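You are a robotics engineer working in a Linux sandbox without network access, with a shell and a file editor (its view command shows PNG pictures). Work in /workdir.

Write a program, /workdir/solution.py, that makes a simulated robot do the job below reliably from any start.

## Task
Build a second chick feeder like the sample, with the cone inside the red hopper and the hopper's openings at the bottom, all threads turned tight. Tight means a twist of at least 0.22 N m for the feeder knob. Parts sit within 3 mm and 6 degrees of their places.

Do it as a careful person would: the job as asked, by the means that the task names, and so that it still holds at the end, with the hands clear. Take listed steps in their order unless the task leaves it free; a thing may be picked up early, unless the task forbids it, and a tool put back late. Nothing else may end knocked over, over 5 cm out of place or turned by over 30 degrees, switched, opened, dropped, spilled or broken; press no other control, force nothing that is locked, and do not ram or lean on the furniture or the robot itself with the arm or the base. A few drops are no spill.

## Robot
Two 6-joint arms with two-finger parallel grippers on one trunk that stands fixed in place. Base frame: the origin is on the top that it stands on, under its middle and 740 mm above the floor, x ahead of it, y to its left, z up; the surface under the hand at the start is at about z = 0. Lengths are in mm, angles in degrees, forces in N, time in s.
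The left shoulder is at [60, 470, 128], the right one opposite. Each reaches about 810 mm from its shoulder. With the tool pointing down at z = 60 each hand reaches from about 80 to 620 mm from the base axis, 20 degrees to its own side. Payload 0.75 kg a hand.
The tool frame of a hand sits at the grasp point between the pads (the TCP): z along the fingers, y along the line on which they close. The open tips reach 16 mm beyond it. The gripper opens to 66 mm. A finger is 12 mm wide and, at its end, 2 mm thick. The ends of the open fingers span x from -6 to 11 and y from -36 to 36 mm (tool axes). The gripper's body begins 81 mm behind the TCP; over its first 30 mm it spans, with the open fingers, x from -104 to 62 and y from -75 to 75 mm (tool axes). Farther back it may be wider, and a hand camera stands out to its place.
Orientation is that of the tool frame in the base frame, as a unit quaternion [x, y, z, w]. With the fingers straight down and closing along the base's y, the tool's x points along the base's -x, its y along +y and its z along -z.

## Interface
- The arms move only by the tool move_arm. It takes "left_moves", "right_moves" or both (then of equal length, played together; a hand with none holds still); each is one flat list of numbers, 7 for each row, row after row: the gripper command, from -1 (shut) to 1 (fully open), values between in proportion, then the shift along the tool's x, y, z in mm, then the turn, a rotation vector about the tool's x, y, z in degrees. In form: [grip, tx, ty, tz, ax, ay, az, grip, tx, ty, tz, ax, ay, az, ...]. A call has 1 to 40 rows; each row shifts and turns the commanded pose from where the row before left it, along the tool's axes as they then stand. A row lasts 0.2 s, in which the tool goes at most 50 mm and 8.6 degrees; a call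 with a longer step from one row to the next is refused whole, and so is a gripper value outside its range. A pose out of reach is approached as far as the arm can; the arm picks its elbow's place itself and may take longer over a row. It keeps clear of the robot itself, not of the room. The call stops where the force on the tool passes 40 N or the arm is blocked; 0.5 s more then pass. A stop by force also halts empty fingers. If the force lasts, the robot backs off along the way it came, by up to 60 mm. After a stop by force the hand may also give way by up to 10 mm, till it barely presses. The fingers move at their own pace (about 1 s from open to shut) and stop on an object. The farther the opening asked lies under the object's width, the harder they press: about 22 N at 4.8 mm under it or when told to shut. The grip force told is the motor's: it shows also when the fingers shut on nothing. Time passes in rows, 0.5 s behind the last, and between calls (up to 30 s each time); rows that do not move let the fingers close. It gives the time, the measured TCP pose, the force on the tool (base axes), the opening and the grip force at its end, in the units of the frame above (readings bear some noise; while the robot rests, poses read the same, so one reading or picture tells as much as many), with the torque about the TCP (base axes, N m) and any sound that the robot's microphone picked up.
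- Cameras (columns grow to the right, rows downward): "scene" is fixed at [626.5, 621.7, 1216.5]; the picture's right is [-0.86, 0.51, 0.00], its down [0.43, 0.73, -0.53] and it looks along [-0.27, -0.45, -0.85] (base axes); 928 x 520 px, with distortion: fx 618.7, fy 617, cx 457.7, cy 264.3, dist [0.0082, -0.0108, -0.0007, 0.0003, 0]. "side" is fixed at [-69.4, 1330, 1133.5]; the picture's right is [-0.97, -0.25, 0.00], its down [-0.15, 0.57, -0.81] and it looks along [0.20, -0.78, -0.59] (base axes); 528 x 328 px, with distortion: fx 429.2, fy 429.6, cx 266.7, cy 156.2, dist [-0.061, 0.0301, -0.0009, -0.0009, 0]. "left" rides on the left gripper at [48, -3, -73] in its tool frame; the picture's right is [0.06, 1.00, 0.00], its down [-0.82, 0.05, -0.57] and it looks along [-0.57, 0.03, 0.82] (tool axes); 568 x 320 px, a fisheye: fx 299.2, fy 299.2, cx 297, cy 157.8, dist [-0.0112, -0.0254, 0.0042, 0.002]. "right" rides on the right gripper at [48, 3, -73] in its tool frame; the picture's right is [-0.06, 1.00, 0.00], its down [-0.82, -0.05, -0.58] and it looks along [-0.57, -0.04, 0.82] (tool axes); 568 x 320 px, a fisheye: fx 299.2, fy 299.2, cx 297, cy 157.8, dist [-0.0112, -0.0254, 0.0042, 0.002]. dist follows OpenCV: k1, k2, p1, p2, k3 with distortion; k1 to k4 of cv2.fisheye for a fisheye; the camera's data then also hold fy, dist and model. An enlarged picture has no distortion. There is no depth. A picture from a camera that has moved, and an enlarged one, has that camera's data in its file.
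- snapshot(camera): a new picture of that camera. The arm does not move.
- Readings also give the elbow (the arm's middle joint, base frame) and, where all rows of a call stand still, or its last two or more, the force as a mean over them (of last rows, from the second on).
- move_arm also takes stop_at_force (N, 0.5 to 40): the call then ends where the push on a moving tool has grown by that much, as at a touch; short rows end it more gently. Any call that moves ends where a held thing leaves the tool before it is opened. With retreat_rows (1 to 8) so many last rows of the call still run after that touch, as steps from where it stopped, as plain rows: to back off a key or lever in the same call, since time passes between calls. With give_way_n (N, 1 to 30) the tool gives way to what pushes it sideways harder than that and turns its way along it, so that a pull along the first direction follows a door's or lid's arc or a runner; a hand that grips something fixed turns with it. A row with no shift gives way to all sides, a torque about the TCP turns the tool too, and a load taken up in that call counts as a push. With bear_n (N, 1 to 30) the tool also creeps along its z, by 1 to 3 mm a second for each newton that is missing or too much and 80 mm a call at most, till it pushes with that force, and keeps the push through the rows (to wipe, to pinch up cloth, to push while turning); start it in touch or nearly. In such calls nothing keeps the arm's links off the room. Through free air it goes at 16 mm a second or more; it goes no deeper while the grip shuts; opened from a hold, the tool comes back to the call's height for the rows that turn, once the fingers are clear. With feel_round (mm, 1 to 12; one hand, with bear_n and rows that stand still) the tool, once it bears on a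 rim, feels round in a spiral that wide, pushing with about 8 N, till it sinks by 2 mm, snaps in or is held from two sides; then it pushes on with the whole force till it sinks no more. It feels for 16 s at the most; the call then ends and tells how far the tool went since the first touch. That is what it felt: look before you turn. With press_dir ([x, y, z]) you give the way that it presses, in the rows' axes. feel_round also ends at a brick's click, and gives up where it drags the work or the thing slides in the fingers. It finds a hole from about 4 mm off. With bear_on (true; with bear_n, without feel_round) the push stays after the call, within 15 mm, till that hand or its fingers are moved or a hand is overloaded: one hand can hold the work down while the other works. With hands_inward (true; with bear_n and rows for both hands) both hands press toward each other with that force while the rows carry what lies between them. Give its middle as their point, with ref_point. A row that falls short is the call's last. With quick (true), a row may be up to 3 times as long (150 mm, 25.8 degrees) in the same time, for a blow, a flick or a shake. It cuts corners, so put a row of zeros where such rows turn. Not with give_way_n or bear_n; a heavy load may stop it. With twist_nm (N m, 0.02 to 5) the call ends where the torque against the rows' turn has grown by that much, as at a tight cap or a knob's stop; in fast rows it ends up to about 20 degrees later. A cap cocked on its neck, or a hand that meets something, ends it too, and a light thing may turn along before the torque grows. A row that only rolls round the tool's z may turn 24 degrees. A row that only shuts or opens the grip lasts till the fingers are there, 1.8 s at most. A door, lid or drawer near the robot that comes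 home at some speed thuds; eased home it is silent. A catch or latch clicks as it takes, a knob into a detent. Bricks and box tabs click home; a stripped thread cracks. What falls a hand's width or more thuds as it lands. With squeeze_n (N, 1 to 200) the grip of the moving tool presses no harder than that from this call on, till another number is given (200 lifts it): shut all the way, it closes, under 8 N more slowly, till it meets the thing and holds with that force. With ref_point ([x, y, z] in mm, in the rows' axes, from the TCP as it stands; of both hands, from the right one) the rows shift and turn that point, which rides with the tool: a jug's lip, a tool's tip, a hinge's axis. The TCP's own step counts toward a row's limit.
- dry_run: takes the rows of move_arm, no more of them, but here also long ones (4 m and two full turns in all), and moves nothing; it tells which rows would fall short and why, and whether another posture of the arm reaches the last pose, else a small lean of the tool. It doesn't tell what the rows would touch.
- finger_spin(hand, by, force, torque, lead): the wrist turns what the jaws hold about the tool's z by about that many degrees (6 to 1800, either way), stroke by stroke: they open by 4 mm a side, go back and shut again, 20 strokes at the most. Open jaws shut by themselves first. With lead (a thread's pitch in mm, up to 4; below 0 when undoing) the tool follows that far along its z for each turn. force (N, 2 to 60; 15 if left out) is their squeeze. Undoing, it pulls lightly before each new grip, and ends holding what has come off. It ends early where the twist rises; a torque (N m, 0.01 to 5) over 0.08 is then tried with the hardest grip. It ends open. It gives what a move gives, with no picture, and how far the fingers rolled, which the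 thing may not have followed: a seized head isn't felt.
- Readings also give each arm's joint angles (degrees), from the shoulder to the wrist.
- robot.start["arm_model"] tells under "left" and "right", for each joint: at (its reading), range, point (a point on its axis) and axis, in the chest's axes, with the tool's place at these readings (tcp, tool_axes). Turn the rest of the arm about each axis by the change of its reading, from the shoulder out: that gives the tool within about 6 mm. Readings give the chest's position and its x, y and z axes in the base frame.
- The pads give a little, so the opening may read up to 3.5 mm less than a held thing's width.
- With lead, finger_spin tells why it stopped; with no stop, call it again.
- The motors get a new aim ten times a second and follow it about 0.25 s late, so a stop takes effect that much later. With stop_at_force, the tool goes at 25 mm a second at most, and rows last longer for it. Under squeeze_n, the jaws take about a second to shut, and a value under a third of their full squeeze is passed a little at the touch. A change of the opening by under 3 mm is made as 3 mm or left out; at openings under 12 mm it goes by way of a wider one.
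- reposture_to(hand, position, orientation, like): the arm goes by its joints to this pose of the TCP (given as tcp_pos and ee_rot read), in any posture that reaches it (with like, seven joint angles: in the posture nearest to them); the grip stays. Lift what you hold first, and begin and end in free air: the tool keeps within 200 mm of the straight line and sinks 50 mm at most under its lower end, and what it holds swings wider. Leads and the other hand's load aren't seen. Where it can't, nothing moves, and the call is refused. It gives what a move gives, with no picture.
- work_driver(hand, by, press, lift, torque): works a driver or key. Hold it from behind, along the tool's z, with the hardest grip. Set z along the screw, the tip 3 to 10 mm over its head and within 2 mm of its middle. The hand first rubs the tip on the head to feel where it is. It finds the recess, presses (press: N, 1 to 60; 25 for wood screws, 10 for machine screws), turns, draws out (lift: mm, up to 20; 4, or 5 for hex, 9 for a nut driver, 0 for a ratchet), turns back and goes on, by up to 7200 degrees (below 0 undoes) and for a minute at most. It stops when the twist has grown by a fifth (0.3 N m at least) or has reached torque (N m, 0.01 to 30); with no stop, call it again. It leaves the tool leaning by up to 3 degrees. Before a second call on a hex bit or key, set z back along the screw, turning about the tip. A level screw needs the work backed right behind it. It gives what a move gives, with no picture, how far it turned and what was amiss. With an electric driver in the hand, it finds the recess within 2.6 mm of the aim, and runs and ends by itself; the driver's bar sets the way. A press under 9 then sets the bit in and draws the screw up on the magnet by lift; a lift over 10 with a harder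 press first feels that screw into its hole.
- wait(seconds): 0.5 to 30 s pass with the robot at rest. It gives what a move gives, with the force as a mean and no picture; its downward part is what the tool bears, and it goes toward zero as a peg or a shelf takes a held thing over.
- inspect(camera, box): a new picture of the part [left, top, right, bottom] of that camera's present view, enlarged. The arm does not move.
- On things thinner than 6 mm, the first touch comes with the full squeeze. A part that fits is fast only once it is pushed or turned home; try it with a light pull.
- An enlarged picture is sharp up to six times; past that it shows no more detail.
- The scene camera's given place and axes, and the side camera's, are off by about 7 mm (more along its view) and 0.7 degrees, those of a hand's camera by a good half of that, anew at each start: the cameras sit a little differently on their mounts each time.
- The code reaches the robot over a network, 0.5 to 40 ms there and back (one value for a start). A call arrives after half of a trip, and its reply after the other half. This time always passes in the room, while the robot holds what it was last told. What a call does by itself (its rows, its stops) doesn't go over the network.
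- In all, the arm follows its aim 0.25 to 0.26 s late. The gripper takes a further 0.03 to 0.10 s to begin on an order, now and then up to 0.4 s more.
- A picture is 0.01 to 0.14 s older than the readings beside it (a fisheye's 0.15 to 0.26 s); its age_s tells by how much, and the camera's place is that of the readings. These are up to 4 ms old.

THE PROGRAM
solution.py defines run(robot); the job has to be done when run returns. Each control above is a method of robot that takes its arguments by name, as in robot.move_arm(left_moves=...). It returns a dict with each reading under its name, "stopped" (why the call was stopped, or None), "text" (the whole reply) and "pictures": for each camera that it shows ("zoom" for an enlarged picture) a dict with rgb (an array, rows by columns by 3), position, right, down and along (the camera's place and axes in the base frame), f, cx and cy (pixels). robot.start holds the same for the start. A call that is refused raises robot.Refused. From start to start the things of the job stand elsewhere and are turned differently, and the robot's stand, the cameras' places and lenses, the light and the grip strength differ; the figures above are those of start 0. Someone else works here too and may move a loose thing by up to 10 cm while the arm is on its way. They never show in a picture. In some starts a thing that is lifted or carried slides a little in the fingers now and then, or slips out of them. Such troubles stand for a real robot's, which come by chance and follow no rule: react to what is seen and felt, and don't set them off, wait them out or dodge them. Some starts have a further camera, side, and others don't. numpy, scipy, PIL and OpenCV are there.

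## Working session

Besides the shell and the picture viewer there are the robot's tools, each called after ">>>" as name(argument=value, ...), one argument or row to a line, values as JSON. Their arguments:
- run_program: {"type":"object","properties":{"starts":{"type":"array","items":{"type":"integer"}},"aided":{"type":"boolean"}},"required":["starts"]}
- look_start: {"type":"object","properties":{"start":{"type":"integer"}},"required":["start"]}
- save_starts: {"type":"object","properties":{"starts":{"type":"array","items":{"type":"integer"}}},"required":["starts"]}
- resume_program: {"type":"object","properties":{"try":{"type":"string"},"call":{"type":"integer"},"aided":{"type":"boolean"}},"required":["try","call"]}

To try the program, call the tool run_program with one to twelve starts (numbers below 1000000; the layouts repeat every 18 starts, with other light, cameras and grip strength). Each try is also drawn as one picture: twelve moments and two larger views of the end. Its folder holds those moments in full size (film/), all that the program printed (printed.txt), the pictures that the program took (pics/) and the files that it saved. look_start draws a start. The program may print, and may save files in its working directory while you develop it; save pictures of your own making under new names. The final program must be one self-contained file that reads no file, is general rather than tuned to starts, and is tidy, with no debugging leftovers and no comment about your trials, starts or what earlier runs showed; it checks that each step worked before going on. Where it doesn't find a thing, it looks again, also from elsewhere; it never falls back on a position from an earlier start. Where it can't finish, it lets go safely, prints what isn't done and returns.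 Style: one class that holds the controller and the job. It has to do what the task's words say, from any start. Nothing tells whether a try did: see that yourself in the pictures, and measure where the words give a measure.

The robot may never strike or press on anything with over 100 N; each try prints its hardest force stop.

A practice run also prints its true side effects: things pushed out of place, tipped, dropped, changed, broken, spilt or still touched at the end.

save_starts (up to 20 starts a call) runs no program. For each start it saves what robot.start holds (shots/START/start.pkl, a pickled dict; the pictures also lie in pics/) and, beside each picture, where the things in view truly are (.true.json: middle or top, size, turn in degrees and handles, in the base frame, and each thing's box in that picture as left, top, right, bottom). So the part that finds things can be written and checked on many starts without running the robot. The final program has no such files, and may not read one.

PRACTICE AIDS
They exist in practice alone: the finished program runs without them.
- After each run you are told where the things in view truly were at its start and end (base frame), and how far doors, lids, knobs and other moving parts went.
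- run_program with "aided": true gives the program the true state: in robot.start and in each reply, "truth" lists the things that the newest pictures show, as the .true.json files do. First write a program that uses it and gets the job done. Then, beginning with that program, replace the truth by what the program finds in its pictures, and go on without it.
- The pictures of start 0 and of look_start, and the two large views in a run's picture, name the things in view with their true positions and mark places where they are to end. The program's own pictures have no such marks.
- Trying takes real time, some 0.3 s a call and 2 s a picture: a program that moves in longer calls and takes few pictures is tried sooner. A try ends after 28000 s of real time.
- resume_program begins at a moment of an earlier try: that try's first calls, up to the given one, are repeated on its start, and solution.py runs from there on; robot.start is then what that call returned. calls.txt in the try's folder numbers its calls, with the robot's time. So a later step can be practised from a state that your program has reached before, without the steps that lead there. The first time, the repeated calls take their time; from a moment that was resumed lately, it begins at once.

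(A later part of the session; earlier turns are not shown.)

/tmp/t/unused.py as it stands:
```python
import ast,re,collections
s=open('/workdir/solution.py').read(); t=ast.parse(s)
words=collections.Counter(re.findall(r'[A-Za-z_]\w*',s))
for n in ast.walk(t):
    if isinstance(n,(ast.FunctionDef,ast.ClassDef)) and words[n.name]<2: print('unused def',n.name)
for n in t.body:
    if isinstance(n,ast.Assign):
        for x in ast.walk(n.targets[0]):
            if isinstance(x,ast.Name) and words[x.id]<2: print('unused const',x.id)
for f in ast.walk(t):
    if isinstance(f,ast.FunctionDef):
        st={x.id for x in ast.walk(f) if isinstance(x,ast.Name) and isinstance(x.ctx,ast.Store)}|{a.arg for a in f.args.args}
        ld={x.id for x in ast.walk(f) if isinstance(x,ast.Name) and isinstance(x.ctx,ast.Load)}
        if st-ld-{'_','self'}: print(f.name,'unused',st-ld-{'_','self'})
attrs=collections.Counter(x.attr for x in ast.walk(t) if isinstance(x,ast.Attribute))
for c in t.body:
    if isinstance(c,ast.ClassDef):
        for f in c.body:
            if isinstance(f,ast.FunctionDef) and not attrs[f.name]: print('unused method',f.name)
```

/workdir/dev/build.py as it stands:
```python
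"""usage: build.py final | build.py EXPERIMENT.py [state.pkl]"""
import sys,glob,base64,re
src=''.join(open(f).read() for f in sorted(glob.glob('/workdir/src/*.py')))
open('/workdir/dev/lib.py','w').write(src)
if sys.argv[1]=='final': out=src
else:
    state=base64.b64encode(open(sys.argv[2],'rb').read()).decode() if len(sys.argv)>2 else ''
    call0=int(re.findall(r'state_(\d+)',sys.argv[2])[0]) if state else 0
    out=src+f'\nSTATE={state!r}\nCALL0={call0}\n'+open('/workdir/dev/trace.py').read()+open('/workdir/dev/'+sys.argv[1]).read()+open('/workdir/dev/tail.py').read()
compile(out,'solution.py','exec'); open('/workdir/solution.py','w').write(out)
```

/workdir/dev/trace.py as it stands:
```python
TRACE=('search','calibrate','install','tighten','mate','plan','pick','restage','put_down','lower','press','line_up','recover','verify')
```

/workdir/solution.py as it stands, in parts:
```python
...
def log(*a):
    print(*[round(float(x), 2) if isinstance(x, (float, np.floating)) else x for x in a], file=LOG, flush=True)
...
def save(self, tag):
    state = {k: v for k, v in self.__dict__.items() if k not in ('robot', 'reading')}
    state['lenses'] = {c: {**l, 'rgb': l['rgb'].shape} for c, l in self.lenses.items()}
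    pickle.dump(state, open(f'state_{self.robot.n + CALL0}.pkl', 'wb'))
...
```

>>> resume_program(
  try="050_start15",
  call=672,
  aided=true,
)

```text
start 15: the program ran to its end; ended at 1418 s after 135 calls; force stops 0; side effects: none; picture: runs/054_start15/film.png
truly, at the start (base frame, mm): feeder dish middle [345.0, 79.0, 83.0], turned 9.0 degrees; guard bar middle [313.0, 375.0, 51.0], turned -90.0 degrees; guard bar middle [313.0, 325.0, 51.0], turned -90.0 degrees; guard bar middle [313.0, 275.0, 51.0], turned -90.0 degrees; guard bar middle [313.0, 225.0, 51.0], turned -90.0 degrees; guard bar middle [257.0, 350.0, 51.0], turned -90.0 degrees; guard bar middle [257.0, 300.0, 51.0], turned -90.0 degrees; guard bar middle [257.0, 250.0, 51.0], turned -90.0 degrees; spreader cone middle [411.0, 323.0, 24.0], turned -146.0 degrees; guard ring middle [135.0, -195.0, 6.0], turned 11.0 degrees; hopper tube middle [82.0, 84.0, 63.0], turned -43.0 degrees; hopper lid middle [430.0, -134.0, 12.0], turned -13.0 degrees; feeder knob middle [532.0, -144.0, 16.0], turned -104.0 degrees; sample sign middle [610.0, -40.0, 30.0], turned -94.0 degrees; sample feeder middle [620.0, 190.0, 91.0], turned -80.0 degrees
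truly, at the end (base frame, mm): feeder dish middle [346.0, 80.0, 83.0], turned 10.0 degrees; guard bar middle [414.0, 92.0, 59.0], turned -58.0 degrees; guard bar middle [290.0, 40.0, 59.0], turned -139.0 degrees; guard bar middle [279.0, 98.0, 59.0], turned -78.0 degrees; guard bar middle [319.0, 143.0, 59.0], turned -98.0 degrees; guard bar middle [398.0, 34.0, 59.0], turned -111.0 degrees; guard bar middle [342.0, 10.0, 59.0], turned -91.0 degrees; guard bar middle [379.0, 140.0, 59.0], turned -91.0 degrees; spreader cone middle [346.0, 79.0, 34.0], turned -127.0 degrees; guard ring middle [346.0, 79.0, 96.0], turned 62.0 degrees; hopper tube middle [347.0, 78.0, 73.0], turned 69.0 degrees; hopper lid middle [430.0, -134.0, 12.0], turned -13.0 degrees; feeder knob middle [532.0, -144.0, 16.0], turned -104.0 degrees; sample feeder middle [620.0, 190.0, 91.0], turned -80.0 degrees; sample sign middle [610.0, -40.0, 30.0], turned -94.0 degrees
```

```bash
cd /workdir; python3 dev/build.py final; cp -r src dev/src_055; awk '{ if (length($0) > 120) print FILENAME":"FNR": "$0 }' solution.py; python3 /tmp/t/unused.py; grep -n "open(\|pickle\|truth\|import " solution.py; wc -l solution.py; md5sum solution.py
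```

```text
unused def run
unused def __init__
unused method __init__
6:from functools import lru_cache
7:from types import SimpleNamespace
9:import cv2
10:import numpy as np
11:from scipy.optimize import least_squares
12:from scipy.spatial.transform import Rotation
2052 solution.py
519f5a3f4e92d5a2c140f3985d0623c7  solution.py
```

>>> run_program(
  starts=[104,105,106,107,108,109,110,111,112,113,114,115],
  aided=false,
)

```text
start 104: the program ran to its end; ended at 1272 s after 771 calls; force stops 0; side effects: none; picture: runs/055_start104/film.png
truly, at the start (base frame, mm): feeder dish middle [217.0, 8.0, 83.0], turned -17.0 degrees; guard bar middle [313.0, 425.0, 51.0], turned -90.0 degrees; guard bar middle [313.0, 375.0, 51.0], turned -90.0 degrees; guard bar middle [313.0, 325.0, 51.0], turned -90.0 degrees; guard bar middle [313.0, 275.0, 51.0], turned -90.0 degrees; guard bar middle [257.0, 400.0, 51.0], turned -90.0 degrees; guard bar middle [257.0, 350.0, 51.0], turned -90.0 degrees; guard bar middle [257.0, 300.0, 51.0], turned -90.0 degrees; spreader cone middle [427.0, 229.0, 24.0], turned -145.0 degrees; guard ring middle [466.0, -274.0, 6.0], turned 72.0 degrees; hopper tube middle [436.0, 404.0, 63.0], turned 108.0 degrees; hopper lid middle [227.0, -180.0, 12.0], turned 116.0 degrees; feeder knob middle [456.0, -46.0, 16.0], turned -166.0 degrees; sample sign middle [610.0, 10.0, 30.0], turned -94.0 degrees; sample feeder middle [620.0, 240.0, 91.0], turned -80.0 degrees
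truly, at the end (base frame, mm): feeder dish middle [221.0, 13.0, 83.0], turned 151.0 degrees; guard bar middle [161.0, 46.0, 59.0], turned 83.0 degrees; guard bar middle [158.0, -14.0, 59.0], turned 23.0 degrees; guard bar middle [262.0, -43.0, 59.0], turned 61.0 degrees; guard bar middle [203.0, -54.0, 59.0], turned 47.0 degrees; guard bar middle [209.0, 81.0, 59.0], turned 43.0 degrees; guard bar middle [267.0, 64.0, 59.0], turned 48.0 degrees; guard bar middle [290.0, 9.0, 59.0], turned 100.0 degrees; spreader cone middle [221.0, 12.0, 34.0], turned -57.0 degrees; guard ring middle [221.0, 12.0, 96.0], turned -106.0 degrees; hopper tube middle [221.0, 12.0, 72.0], turned -144.0 degrees; hopper lid middle [221.0, 12.0, 139.0], turned -76.0 degrees; feeder knob middle [221.0, 13.0, 166.0], turned -49.0 degrees
Setback: the lid isn't where it was.
Setback: the lid isn't between the fingers any more.
The feeder is built and its knob is tight.

start 105: the program ran to its end; ended at 1087 s after 686 calls; force stops 0; side effects: none; picture: runs/055_start105/film.png
truly, at the start (base frame, mm): feeder dish middle [345.0, 79.0, 83.0], turned 9.0 degrees; guard bar middle [313.0, 375.0, 51.0], turned -90.0 degrees; guard bar middle [313.0, 325.0, 51.0], turned -90.0 degrees; guard bar middle [313.0, 275.0, 51.0], turned -90.0 degrees; guard bar middle [313.0, 225.0, 51.0], turned -90.0 degrees; guard bar middle [257.0, 350.0, 51.0], turned -90.0 degrees; guard bar middle [257.0, 300.0, 51.0], turned -90.0 degrees; guard bar middle [257.0, 250.0, 51.0], turned -90.0 degrees; spreader cone middle [411.0, 323.0, 24.0], turned -146.0 degrees; guard ring middle [135.0, -195.0, 6.0], turned 11.0 degrees; hopper tube middle [82.0, 84.0, 63.0], turned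 -43.0 degrees; hopper lid middle [430.0, -134.0, 12.0], turned -13.0 degrees; feeder knob middle [532.0, -144.0, 16.0], turned -104.0 degrees; sample feeder middle [620.0, 190.0, 91.0], turned -80.0 degrees; sample sign middle [610.0, -40.0, 30.0], turned -94.0 degrees
truly, at the end (base frame, mm): feeder dish middle [339.0, 90.0, 83.0], turned 71.0 degrees; guard bar middle [362.0, 155.0, 59.0], turned -6.0 degrees; guard bar middle [346.0, 21.0, 59.0], turned -76.0 degrees; guard bar middle [290.0, 41.0, 59.0], turned -20.0 degrees; guard bar middle [270.0, 98.0, 59.0], turned -39.0 degrees; guard bar middle [404.0, 112.0, 59.0], turned -54.0 degrees; guard bar middle [397.0, 53.0, 59.0], turned -32.0 degrees; guard bar middle [302.0, 148.0, 59.0], turned -71.0 degrees; spreader cone middle [339.0, 89.0, 34.0], turned -12.0 degrees; guard ring middle [339.0, 89.0, 96.0], turned 122.0 degrees; hopper tube middle [339.0, 89.0, 72.0], turned 47.0 degrees; hopper lid middle [339.0, 89.0, 139.0], turned 51.0 degrees; feeder knob middle [339.0, 90.0, 166.0], turned 61.0 degrees
The feeder is built and its knob is tight.

start 106: the program ran to its end; ended at 1145 s after 722 calls; force stops 0; side effects: none; picture: runs/055_start106/film.png
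truly, at the start (base frame, mm): feeder dish middle [169.0, -4.0, 83.0], turned 92.0 degrees; guard bar middle [313.0, 325.0, 51.0], turned -90.0 degrees; guard bar middle [313.0, 275.0, 51.0], turned -90.0 degrees; guard bar middle [313.0, 225.0, 51.0], turned -90.0 degrees; guard bar middle [313.0, 175.0, 51.0], turned -90.0 degrees; guard bar middle [257.0, 300.0, 51.0], turned -90.0 degrees; guard bar middle [257.0, 250.0, 51.0], turned -90.0 degrees; guard bar middle [257.0, 200.0, 51.0], turned -90.0 degrees; spreader cone middle [429.0, 199.0, 24.0], turned 152.0 degrees; guard ring middle [180.0, -264.0, 6.0], turned -131.0 degrees; hopper tube middle [415.0, 300.0, 63.0], turned 178.0 degrees; hopper lid middle [453.0, -250.0, 12.0], turned -12.0 degrees; feeder knob middle [534.0, -71.0, 16.0], turned 26.0 degrees; sample sign middle [610.0, -90.0, 30.0], turned -94.0 degrees; sample feeder middle [620.0, 140.0, 91.0], turned -80.0 degrees
truly, at the end (base frame, mm): feeder dish middle [162.0, -14.0, 83.0], turned -95.0 degrees; guard bar middle [198.0, 45.0, 59.0], turned 59.0 degrees; guard bar middle [231.0, -5.0, 59.0], turned 129.0 degrees; guard bar middle [212.0, -62.0, 59.0], turned 74.0 degrees; guard bar middle [157.0, -83.0, 59.0], turned 61.0 degrees; guard bar middle [138.0, 50.0, 59.0], turned 50.0 degrees; guard bar middle [97.0, 7.0, 59.0], turned 106.0 degrees; guard bar middle [105.0, -52.0, 59.0], turned 24.0 degrees; spreader cone middle [162.0, -14.0, 34.0], turned -157.0 degrees; guard ring middle [162.0, -16.0, 96.0], turned 8.0 degrees; hopper tube middle [162.0, -15.0, 72.0], turned -55.0 degrees; hopper lid middle [163.0, -14.0, 139.0], turned -153.0 degrees; feeder knob middle [162.0, -14.0, 166.0], turned -157.0 degrees
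The feeder is built and its knob is tight.

start 107: the program ran to its end; ended at 1250 s after 774 calls; force stops 0; side effects: none; picture: runs/055_start107/film.png
truly, at the start (base frame, mm): feeder dish middle [298.0, -1.0, 83.0], turned -178.0 degrees; guard bar middle [263.0, 375.0, 51.0], turned -90.0 degrees; guard bar middle [263.0, 325.0, 51.0], turned -90.0 degrees; guard bar middle [263.0, 275.0, 51.0], turned -90.0 degrees; guard bar middle [263.0, 225.0, 51.0], turned -90.0 degrees; guard bar middle [207.0, 350.0, 51.0], turned -90.0 degrees; guard bar middle [207.0, 300.0, 51.0], turned -90.0 degrees; guard bar middle [207.0, 250.0, 51.0], turned -90.0 degrees; spreader cone middle [384.0, 210.0, 24.0], turned -145.0 degrees; guard ring middle [149.0, -273.0, 6.0], turned 144.0 degrees; hopper tube middle [399.0, 348.0, 63.0], turned 174.0 degrees; hopper lid middle [489.0, -231.0, 12.0], turned 140.0 degrees; feeder knob middle [477.0, 11.0, 16.0], turned -91.0 degrees; sample feeder middle [570.0, 190.0, 91.0], turned -80.0 degrees; sample sign middle [560.0, -40.0, 30.0], turned -94.0 degrees; barn red tin middle [648.0, 213.0, 573.0], turned -82.0 degrees
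truly, at the end (base frame, mm): feeder dish middle [273.0, 37.0, 83.0], turned 104.0 degrees; guard bar middle [259.0, -31.0, 59.0], turned -171.0 degrees; guard bar middle [318.0, -16.0, 59.0], turned -115.0 degrees; guard bar middle [343.0, 38.0, 59.0], turned 178.0 degrees; guard bar middle [315.0, 91.0, 59.0], turned 178.0 degrees; guard bar middle [212.0, 6.0, 59.0], turned -148.0 degrees; guard bar middle [211.0, 66.0, 59.0], turned 170.0 degrees; guard bar middle [257.0, 104.0, 59.0], turned -138.0 degrees; spreader cone middle [273.0, 37.0, 34.0], turned 47.0 degrees; guard ring middle [275.0, 37.0, 96.0], turned -153.0 degrees; hopper tube middle [274.0, 37.0, 72.0], turned 50.0 degrees; hopper lid middle [273.0, 37.0, 139.0], turned 96.0 degrees; feeder knob middle [273.0, 37.0, 166.0], turned -78.0 degrees; oyster shell tin middle [648.0, 373.0, 593.0], turned -80.0 degrees
Setback: the ring isn't where it was.
The feeder is built and its knob is tight.

start 108: the program ran to its end; ended at 1211 s after 747 calls; force stops 0; side effects: none; picture: runs/055_start108/film.png
truly, at the start (base frame, mm): feeder dish middle [454.0, -128.0, 83.0], turned 85.0 degrees; guard bar middle [313.0, 325.0, 51.0], turned -90.0 degrees; guard bar middle [313.0, 275.0, 51.0], turned -90.0 degrees; guard bar middle [313.0, 225.0, 51.0], turned -90.0 degrees; guard bar middle [313.0, 175.0, 51.0], turned -90.0 degrees; guard bar middle [257.0, 300.0, 51.0], turned -90.0 degrees; guard bar middle [257.0, 250.0, 51.0], turned -90.0 degrees; guard bar middle [257.0, 200.0, 51.0], turned -90.0 degrees; spreader cone middle [406.0, 189.0, 24.0], turned -44.0 degrees; guard ring middle [194.0, -271.0, 6.0], turned 143.0 degrees; hopper tube middle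 [482.0, 387.0, 63.0], turned -151.0 degrees; hopper lid middle [227.0, -59.0, 12.0], turned -122.0 degrees; feeder knob middle [360.0, -393.0, 16.0], turned -58.0 degrees; sample feeder middle [620.0, 140.0, 91.0], turned -80.0 degrees; sample sign middle [610.0, -90.0, 30.0], turned -94.0 degrees
truly, at the end (base frame, mm): feeder dish middle [298.0, 55.0, 83.0], turned -69.0 degrees; guard bar middle [303.0, 124.0, 59.0], turned 87.0 degrees; guard bar middle [355.0, 93.0, 59.0], turned 34.0 degrees; guard bar middle [363.0, 34.0, 59.0], turned 100.0 degrees; guard bar middle [322.0, -9.0, 59.0], turned 83.0 degrees; guard bar middle [248.0, 102.0, 59.0], turned 74.0 degrees; guard bar middle [229.0, 46.0, 59.0], turned 129.0 degrees; guard bar middle [262.0, -4.0, 59.0], turned 63.0 degrees; spreader cone middle [297.0, 56.0, 34.0], turned -154.0 degrees; guard ring middle [297.0, 54.0, 96.0], turned 34.0 degrees; hopper tube middle [296.0, 55.0, 72.0], turned -18.0 degrees; hopper lid middle [297.0, 55.0, 139.0], turned 26.0 degrees; feeder knob middle [298.0, 55.0, 166.0], turned -142.0 degrees
The feeder is built and its knob is tight.

start 109: the program ran to its end; ended at 1304 s after 851 calls; force stops 0; side effects: none; picture: runs/055_start109/film.png
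truly, at the start (base frame, mm): feeder dish middle [247.0, 113.0, 83.0], turned -127.0 degrees; guard bar middle [313.0, 425.0, 51.0], turned -90.0 degrees; guard bar middle [313.0, 375.0, 51.0], turned -90.0 degrees; guard bar middle [313.0, 325.0, 51.0], turned -90.0 degrees; guard bar middle [313.0, 275.0, 51.0], turned -90.0 degrees; guard bar middle [257.0, 400.0, 51.0], turned -90.0 degrees; guard bar middle [257.0, 350.0, 51.0], turned -90.0 degrees; guard bar middle [257.0, 300.0, 51.0], turned -90.0 degrees; spreader cone middle [430.0, 322.0, 24.0], turned -44.0 degrees; guard ring middle [209.0, -243.0, 6.0], turned 146.0 degrees; hopper tube middle [376.0, 411.0, 63.0], turned 65.0 degrees; hopper lid middle [560.0, -150.0, 12.0], turned -58.0 degrees; feeder knob middle [325.0, -52.0, 16.0], turned -149.0 degrees; sample sign middle [610.0, 10.0, 30.0], turned -94.0 degrees; sample feeder middle [620.0, 240.0, 91.0], turned -80.0 degrees; oyster shell tin middle [698.0, 423.0, 593.0], turned -80.0 degrees
truly, at the end (base frame, mm): feeder dish middle [246.0, 115.0, 83.0], turned -153.0 degrees; guard bar middle [185.0, 83.0, 59.0], turned 170.0 degrees; guard bar middle [184.0, 144.0, 59.0], turned -179.0 degrees; guard bar middle [288.0, 170.0, 59.0], turned -127.0 degrees; guard bar middle [230.0, 182.0, 59.0], turned -145.0 degrees; guard bar middle [232.0, 48.0, 59.0], turned -104.0 degrees; guard bar middle [291.0, 62.0, 59.0], turned -113.0 degrees; guard bar middle [315.0, 117.0, 59.0], turned -86.0 degrees; spreader cone middle [246.0, 115.0, 34.0], turned 120.0 degrees; guard ring middle [247.0, 116.0, 96.0], turned -153.0 degrees; hopper tube middle [246.0, 116.0, 72.0], turned -12.0 degrees; hopper lid middle [246.0, 116.0, 139.0],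 turned -45.0 degrees; feeder knob middle [246.0, 115.0, 166.0], turned -128.0 degrees
The feeder is built and its knob is tight.

start 110: the program ran to its end; ended at 1166 s after 738 calls; force stops 0; side effects: none; picture: runs/055_start110/film.png
truly, at the start (base frame, mm): feeder dish middle [315.0, 35.0, 83.0], turned -158.0 degrees; guard bar middle [313.0, 325.0, 51.0], turned -90.0 degrees; guard bar middle [313.0, 275.0, 51.0], turned -90.0 degrees; guard bar middle [313.0, 225.0, 51.0], turned -90.0 degrees; guard bar middle [313.0, 175.0, 51.0], turned -90.0 degrees; guard bar middle [257.0, 300.0, 51.0], turned -90.0 degrees; guard bar middle [257.0, 250.0, 51.0], turned -90.0 degrees; guard bar middle [257.0, 200.0, 51.0], turned -90.0 degrees; spreader cone middle [437.0, 209.0, 24.0], turned -30.0 degrees; guard ring middle [340.0, -353.0, 6.0], turned -91.0 degrees; hopper tube middle [136.0, 163.0, 63.0], turned -101.0 degrees; hopper lid middle [299.0, -159.0, 12.0], turned 77.0 degrees; feeder knob middle [439.0, -139.0, 16.0], turned 159.0 degrees; sample feeder middle [620.0, 140.0, 91.0], turned -80.0 degrees; sample sign middle [610.0, -90.0, 30.0], turned -94.0 degrees
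truly, at the end (base frame, mm): feeder dish middle [305.0, 44.0, 83.0], turned -39.0 degrees; guard bar middle [373.0, 58.0, 59.0], turned 53.0 degrees; guard bar middle [358.0, 0.0, 59.0], turned 76.0 degrees; guard bar middle [304.0, -25.0, 59.0], turned 24.0 degrees; guard bar middle [251.0, 2.0, 59.0], turned 23.0 degrees; guard bar middle [336.0, 106.0, 59.0], turned -6.0 degrees; guard bar middle [276.0, 106.0, 59.0], turned 52.0 degrees; guard bar middle [238.0, 60.0, 59.0], turned -12.0 degrees; spreader cone middle [306.0, 44.0, 34.0], turned 139.0 degrees; guard ring middle [305.0, 44.0, 96.0], turned 63.0 degrees; hopper tube middle [305.0, 45.0, 72.0], turned 32.0 degrees; hopper lid middle [305.0, 45.0, 139.0], turned -125.0 degrees; feeder knob middle [305.0, 44.0, 166.0], turned -26.0 degrees
The feeder is built and its knob is tight.

start 111: the program ran to its end; ended at 1293 s after 787 calls; force stops 0; side effects: none; picture: runs/055_start111/film.png
truly, at the start (base frame, mm): feeder dish middle [277.0, -94.0, 83.0], turned 60.0 degrees; guard bar middle [263.0, 275.0, 51.0], turned -90.0 degrees; guard bar middle [263.0, 225.0, 51.0], turned -90.0 degrees; guard bar middle [263.0, 175.0, 51.0], turned -90.0 degrees; guard bar middle [263.0, 125.0, 51.0], turned -90.0 degrees; guard bar middle [207.0, 250.0, 51.0], turned -90.0 degrees; guard bar middle [207.0, 200.0, 51.0], turned -90.0 degrees; guard bar middle [207.0, 150.0, 51.0], turned -90.0 degrees; spreader cone middle [422.0, 143.0, 24.0], turned 139.0 degrees; guard ring middle [245.0, -361.0, 6.0], turned 97.0 degrees; hopper tube middle [103.0, 304.0, 63.0], turned -121.0 degrees; hopper lid middle [441.0, -265.0, 12.0], turned 61.0 degrees; feeder knob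 middle [455.0, -153.0, 16.0], turned -115.0 degrees; sample feeder middle [570.0, 90.0, 91.0], turned -80.0 degrees; sample sign middle [560.0, -140.0, 30.0], turned -94.0 degrees; barn red tin middle [648.0, 113.0, 573.0], turned -82.0 degrees
truly, at the end (base frame, mm): feeder dish middle [176.0, -40.0, 83.0], turned 172.0 degrees; guard bar middle [233.0, -78.0, 59.0], turned -28.0 degrees; guard bar middle [182.0, -108.0, 59.0], turned 37.0 degrees; guard bar middle [126.0, -87.0, 59.0], turned -11.0 degrees; guard bar middle [242.0, -19.0, 59.0], turned 4.0 degrees; guard bar middle [200.0, 25.0, 59.0], turned -65.0 degrees; guard bar middle [141.0, 19.0, 59.0], turned 64.0 degrees; guard bar middle [107.0, -31.0, 59.0], turned 6.0 degrees; spreader cone middle [176.0, -40.0, 34.0], turned -163.0 degrees; guard ring middle [175.0, -40.0, 96.0], turned -85.0 degrees; hopper tube middle [175.0, -41.0, 72.0], turned -22.0 degrees; hopper lid middle [176.0, -40.0, 139.0], turned -153.0 degrees; feeder knob middle [176.0, -40.0, 166.0], turned 4.0 degrees
The feeder is built and its knob is tight.

start 112: the program ran to its end; ended at 1204 s after 736 calls; force stops 0; side effects: none; picture: runs/055_start112/film.png
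truly, at the start (base frame, mm): feeder dish middle [213.0, -11.0, 83.0], turned -45.0 degrees; guard bar middle [263.0, 325.0, 51.0], turned -90.0 degrees; guard bar middle [263.0, 275.0, 51.0], turned -90.0 degrees; guard bar middle [263.0, 225.0, 51.0], turned -90.0 degrees; guard bar middle [263.0, 175.0, 51.0], turned -90.0 degrees; guard bar middle [207.0, 300.0, 51.0], turned -90.0 degrees; guard bar middle [207.0, 250.0, 51.0], turned -90.0 degrees; guard bar middle [207.0, 200.0, 51.0], turned -90.0 degrees; spreader cone middle [372.0, 177.0, 24.0], turned 70.0 degrees; guard ring middle [254.0, -295.0, 6.0], turned -90.0 degrees; hopper tube middle [421.0, 333.0, 63.0], turned 12.0 degrees; hopper lid middle [456.0, -158.0, 12.0], turned 166.0 degrees; feeder knob middle [409.0, 15.0, 16.0], turned -31.0 degrees; sample sign middle [560.0, -90.0, 30.0], turned -94.0 degrees; sample feeder middle [570.0, 140.0, 91.0], turned -80.0 degrees
truly, at the end (base frame, mm): feeder dish middle [208.0, 0.0, 83.0], turned -90.0 degrees; guard bar middle [209.0, -69.0, 59.0], turned -150.0 degrees; guard bar middle [263.0, -43.0, 59.0], turned -110.0 degrees; guard bar middle [276.0, 16.0, 59.0], turned -166.0 degrees; guard bar middle [239.0, 62.0, 59.0], turned -151.0 degrees; guard bar middle [154.0, -43.0, 59.0], turned -157.0 degrees; guard bar middle [141.0, 16.0, 59.0], turned 172.0 degrees; guard bar middle [178.0, 62.0, 59.0], turned -124.0 degrees; spreader cone middle [209.0, 0.0, 34.0], turned -67.0 degrees; guard ring middle [209.0, 1.0, 96.0], turned -90.0 degrees; hopper tube middle [209.0, -1.0, 72.0], turned -82.0 degrees; hopper lid middle [209.0, 0.0, 139.0], turned 155.0 degrees; feeder knob middle [208.0, 0.0, 166.0], turned -110.0 degrees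; oyster shell tin middle [648.0, 323.0, 593.0], turned -80.0 degrees
The feeder is built and its knob is tight.

start 113: the program ran to its end; ended at 1115 s after 697 calls; force stops 0; side effects: none; picture: runs/055_start113/film.png
truly, at the start (base frame, mm): feeder dish middle [297.0, 47.0, 83.0], turned -32.0 degrees; guard bar middle [313.0, 375.0, 51.0], turned -90.0 degrees; guard bar middle [313.0, 325.0, 51.0], turned -90.0 degrees; guard bar middle [313.0, 275.0, 51.0], turned -90.0 degrees; guard bar middle [313.0, 225.0, 51.0], turned -90.0 degrees; guard bar middle [257.0, 350.0, 51.0], turned -90.0 degrees; guard bar middle [257.0, 300.0, 51.0], turned -90.0 degrees; guard bar middle [257.0, 250.0, 51.0], turned -90.0 degrees; spreader cone middle [449.0, 214.0, 24.0], turned -46.0 degrees; guard ring middle [330.0, -215.0, 6.0], turned 112.0 degrees; hopper tube middle [401.0, 344.0, 63.0], turned -109.0 degrees; hopper lid middle [510.0, 18.0, 12.0], turned 36.0 degrees; feeder knob middle [521.0, -134.0, 16.0], turned -129.0 degrees; sample sign middle [610.0, -40.0, 30.0], turned -94.0 degrees; sample feeder middle [620.0, 190.0, 91.0], turned -80.0 degrees
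truly, at the end (base frame, mm): feeder dish middle [309.0, 55.0, 83.0], turned -54.0 degrees; guard bar middle [246.0, 28.0, 59.0], turned -157.0 degrees; guard bar middle [378.0, 52.0, 59.0], turned -46.0 degrees; guard bar middle [355.0, 107.0, 59.0], turned -142.0 degrees; guard bar middle [296.0, 122.0, 59.0], turned -131.0 degrees; guard bar middle [291.0, -12.0, 59.0], turned -103.0 degrees; guard bar middle [350.0, 0.0, 59.0], turned -129.0 degrees; guard bar middle [248.0, 87.0, 59.0], turned -106.0 degrees; spreader cone middle [309.0, 54.0, 34.0], turned 161.0 degrees; guard ring middle [309.0, 56.0, 96.0], turned 100.0 degrees; hopper tube middle [309.0, 54.0, 72.0], turned -172.0 degrees; hopper lid middle [309.0, 55.0, 139.0], turned 20.0 degrees; feeder knob middle [309.0, 55.0, 166.0], turned -55.0 degrees
The feeder is built and its knob is tight.

start 114: the program ran to its end; ended at 1216 s after 757 calls; force stops 0; side effects: none; picture: runs/055_start114/film.png
truly, at the start (base frame, mm): feeder dish middle [227.0, 48.0, 83.0], turned -88.0 degrees; guard bar middle [313.0, 425.0, 51.0], turned -90.0 degrees; guard bar middle [313.0, 375.0, 51.0], turned -90.0 degrees; guard bar middle [313.0, 325.0, 51.0], turned -90.0 degrees; guard bar middle [313.0, 275.0, 51.0], turned -90.0 degrees; guard bar middle [257.0, 400.0, 51.0], turned -90.0 degrees; guard bar middle [257.0, 350.0, 51.0], turned -90.0 degrees; guard bar middle [257.0, 300.0, 51.0], turned -90.0 degrees; spreader cone middle [418.0, 226.0, 24.0], turned -173.0 degrees; guard ring middle [411.0, -294.0, 6.0], turned 19.0 degrees; hopper tube middle [137.0, 331.0, 63.0], turned 161.0 degrees; hopper lid middle [415.0, 68.0, 12.0], turned -77.0 degrees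; feeder knob middle [523.0, 20.0, 16.0], turned -76.0 degrees; sample sign middle [610.0, 10.0, 30.0], turned -94.0 degrees; sample feeder middle [620.0, 240.0, 91.0], turned -80.0 degrees
truly, at the end (base frame, mm): feeder dish middle [223.0, 56.0, 83.0], turned -114.0 degrees; guard bar middle [157.0, 39.0, 59.0], turned -168.0 degrees; guard bar middle [169.0, 97.0, 59.0], turned -111.0 degrees; guard bar middle [276.0, 101.0, 59.0], turned -135.0 degrees; guard bar middle [222.0, 125.0, 59.0], turned -151.0 degrees; guard bar middle [195.0, -7.0, 59.0], turned -108.0 degrees; guard bar middle [255.0, -5.0, 59.0], turned -121.0 degrees; guard bar middle [291.0, 43.0, 59.0], turned -91.0 degrees; spreader cone middle [223.0, 56.0, 34.0], turned -140.0 degrees; guard ring middle [223.0, 57.0, 96.0], turned 40.0 degrees; hopper tube middle [223.0, 56.0, 72.0], turned 128.0 degrees; hopper lid middle [223.0, 56.0, 139.0], turned -124.0 degrees; feeder knob middle [223.0, 56.0, 166.0], turned -166.0 degrees
The feeder is built and its knob is tight.

start 115: the program ran to its end; ended at 1234 s after 774 calls; force stops 0; side effects: none; picture: runs/055_start115/film.png
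truly, at the start (base frame, mm): feeder dish middle [359.0, 39.0, 83.0], turned -66.0 degrees; guard bar middle [313.0, 375.0, 51.0], turned -90.0 degrees; guard bar middle [313.0, 325.0, 51.0], turned -90.0 degrees; guard bar middle [313.0, 275.0, 51.0], turned -90.0 degrees; guard bar middle [313.0, 225.0, 51.0], turned -90.0 degrees; guard bar middle [257.0, 350.0, 51.0], turned -90.0 degrees; guard bar middle [257.0, 300.0, 51.0], turned -90.0 degrees; guard bar middle [257.0, 250.0, 51.0], turned -90.0 degrees; spreader cone middle [408.0, 203.0, 24.0], turned 2.0 degrees; guard ring middle [294.0, -259.0, 6.0], turned 142.0 degrees; hopper tube middle [407.0, 362.0, 63.0], turned -98.0 degrees; hopper lid middle [594.0, -230.0, 12.0], turned -130.0 degrees; feeder knob middle [528.0, 51.0, 16.0], turned 100.0 degrees; sample feeder middle [620.0, 190.0, 91.0], turned -80.0 degrees; sample sign middle [610.0, -40.0, 30.0], turned -94.0 degrees
truly, at the end (base frame, mm): feeder dish middle [329.0, 63.0, 83.0], turned -158.0 degrees; guard bar middle [269.0, 97.0, 59.0], turned 157.0 degrees; guard bar middle [368.0, 7.0, 59.0], turned -124.0 degrees; guard bar middle [398.0, 59.0, 59.0], turned 168.0 degrees; guard bar middle [375.0, 114.0, 59.0], turned 165.0 degrees; guard bar middle [265.0, 37.0, 59.0], turned -163.0 degrees; guard bar middle [310.0, -3.0, 59.0], turned -175.0 degrees; guard bar middle [318.0, 131.0, 59.0], turned -150.0 degrees; spreader cone middle [329.0, 63.0, 34.0], turned -14.0 degrees; guard ring middle [330.0, 63.0, 96.0], turned 99.0 degrees; hopper tube middle [330.0, 62.0, 72.0], turned 135.0 degrees; hopper lid middle [329.0, 62.0, 139.0], turned 175.0 degrees; feeder knob middle [329.0, 63.0, 166.0], turned -30.0 degrees
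The feeder is built and its knob is tight.
```

```bash
cd /workdir; md5sum solution.py; ls runs/055_start104 runs/055_start104/film; tail -22 runs/055_start104/calls.txt | cut -c1-260
```

```text
519f5a3f4e92d5a2c140f3985d0623c7  solution.py
runs/055_start104:
calls.txt
film
film.png
pics
printed.txt
solution.py

runs/055_start104/film:
00_0s.png
01_44s.png
02_102s.png
03_144s.png
04_207s.png
05_293s.png
06_451s.png
07_624s.png
08_771s.png
09_901s.png
10_1113s.png
11_1272s.png
750 1247.3 s move_arm
751 1248.2 s move_arm
752 1249.2 s move_arm
753 1250.1 s move_arm
754 1251.0 s move_arm
755 1252.0 s move_arm
756 1252.9 s move_arm
757 1253.8 s move_arm
758 1254.8 s move_arm
759 1255.7 s move_arm
760 1256.7 s move_arm
761 1257.6 s move_arm
762 1258.5 s move_arm
763 1259.5 s move_arm
764 1260.4 s move_arm
765 1261.3 s move_arm
766 1262.3 s move_arm
767 1263.2 s move_arm
768 1264.3 s move_arm
769 1266.7 s move_arm
770 1266.7 s inspect
771 1272.0 s move_arm
```

View /workdir/runs/055_start104/film.png

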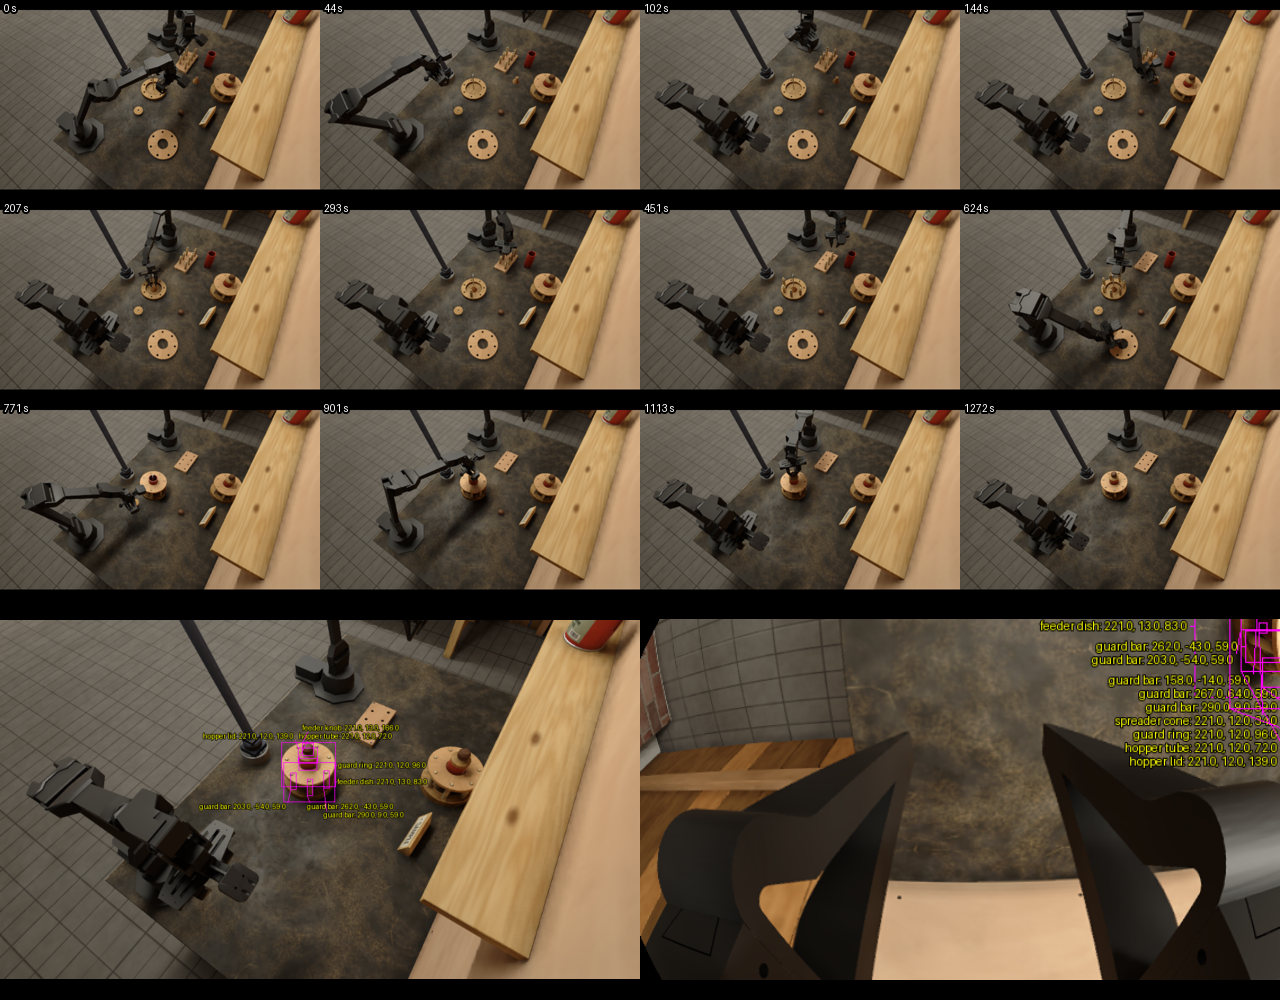

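```bash
cd /workdir; diff <(sed -n '/# ---- the knob/,/# ---- finding a part again/p' solution.py) <(sed -n '/# ---- the knob/,/# ---- finding a part again/p' runs/050_start4/solution.py) && echo "same tightening code"; python3 - <<'E'
import glob,re,numpy as np
from PIL import Image, ImageDraw
for p in sorted(glob.glob('/workdir/runs/0[45][09]_start*/log.txt')):
    if not ('/049' in p or '/050' in p): continue
    L=open(p).read()
    if 'twist_home' not in L: continue
    first=L.index('twist_home'); last=L.rindex('] twist_home')
    free=[float(m) for a,m in re.findall(r'roll (-?\d+) z \S+ M (\S+)',L[:first]) if a=='150']
    fin=[float(m) for a,m in re.findall(r'roll (-?\d+) z \S+ M (\S+)',L[last:])]
    print(p.split('/')[3],'free-running',round(np.median(free),2),'two highest',sorted(fin)[-2:])
im=Image.new('RGB',(1280,960))
for k,s in enumerate(range(104,116)):
    f=sorted(glob.glob(f'/workdir/runs/055_start{s}/pics/*_zoom.png'),key=lambda x:int(x.split('/')[-1].split('_')[0]))[-1]
    t=Image.open(f).convert('RGB').resize((320,320)); ImageDraw.Draw(t).text((4,4),str(s),fill=(0,255,255)); im.paste(t,(k%4*320,k//4*320))
im.save('/workdir/v/m.png')
E
```

```text
same tightening code
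049_start1 free-running 0.03 two highest [0.41, 0.47]
049_start10 free-running 0.02 two highest [0.45, 0.46]
049_start13 free-running 0.02 two highest [0.47, 0.49]
049_start16 free-running 0.04 two highest [0.43, 0.45]
049_start7 free-running 0.03 two highest [0.46, 0.51]
049_start9 free-running 0.04 two highest [0.42, 0.48]
050_start12 free-running 0.02 two highest [0.41, 0.48]
050_start16 free-running 0.02 two highest [0.41, 0.46]
050_start2 free-running 0.03 two highest [0.51, 0.53]
050_start3 free-running 0.02 two highest [0.44, 0.45]
050_start4 free-running 0.04 two highest [0.42, 0.42]
050_start6 free-running 0.04 two highest [0.43, 0.47]
050_start8 free-running 0.01 two highest [0.45, 0.49]
```

View /workdir/v/m.png

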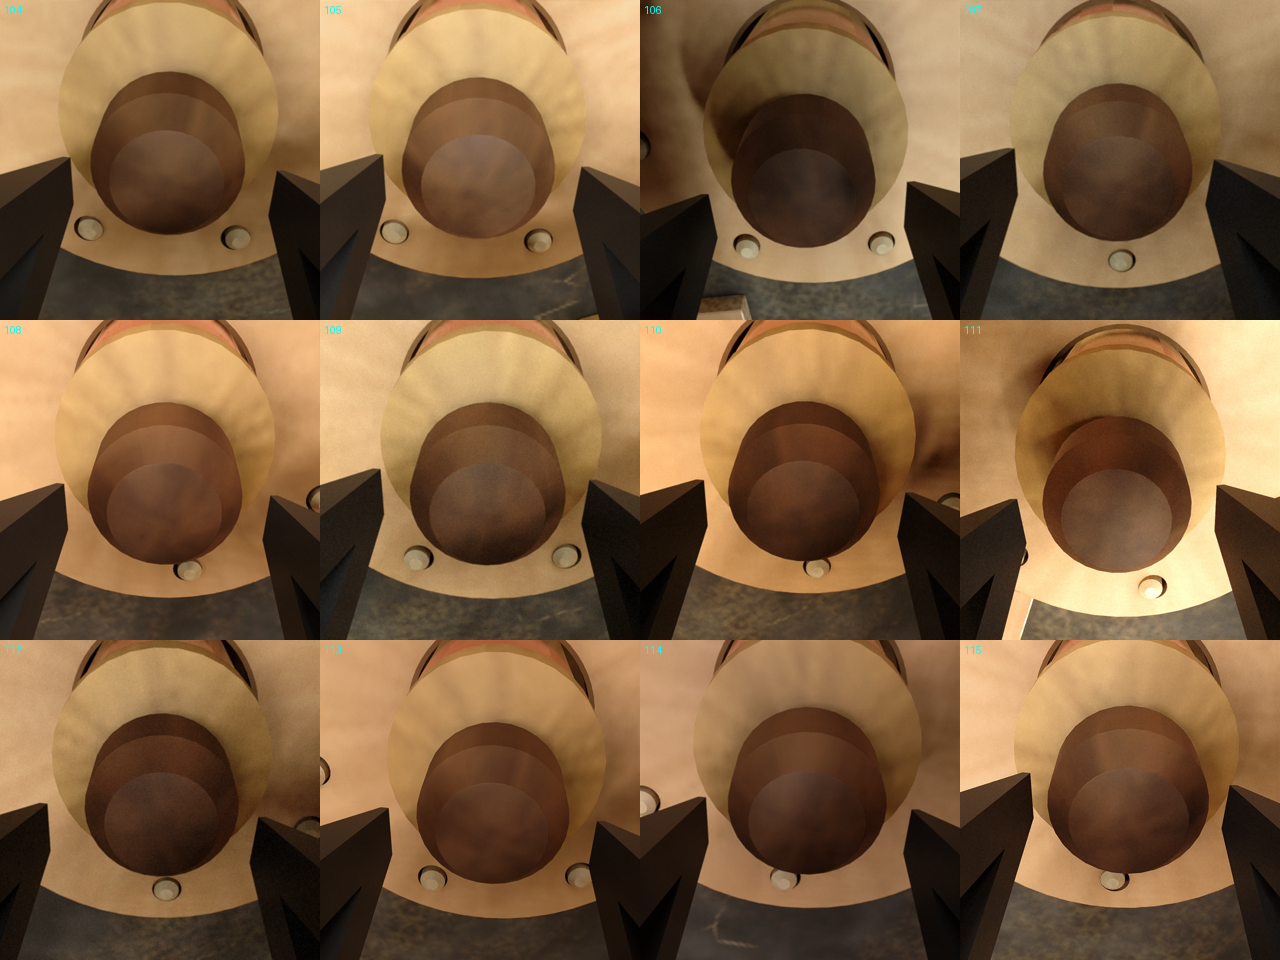

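```bash
cd /workdir; python3 - <<'E'
import glob,numpy as np
from PIL import Image, ImageDraw
im=Image.new('RGB',(1280,960))
for k,s in enumerate(range(104,116)):
    fs=sorted(glob.glob(f'/workdir/runs/055_start{s}/pics/*_zoom.png'),key=lambda x:int(x.split('/')[-1].split('_')[0]))
    red=[]
    for f in fs:
        a=np.asarray(Image.open(f).convert('RGB').resize((64,64))).astype(float)+2
        red.append(((a[...,0]/a[...,1]>2.1)&(a[...,0]>45)).mean())
    idx=[i for i,r in enumerate(red) if r>0.08 and int(fs[i].split('/')[-1].split('_')[0])>300]
    f=fs[idx[0]]
    t=Image.open(f).convert('RGB').resize((320,320)); ImageDraw.Draw(t).text((4,4),f"{s} {f.split('/')[-1]}",fill=(0,255,255)); im.paste(t,(k%4*320,k//4*320))
im.save('/workdir/v/m.png')
E
```

```text
(no output)
```

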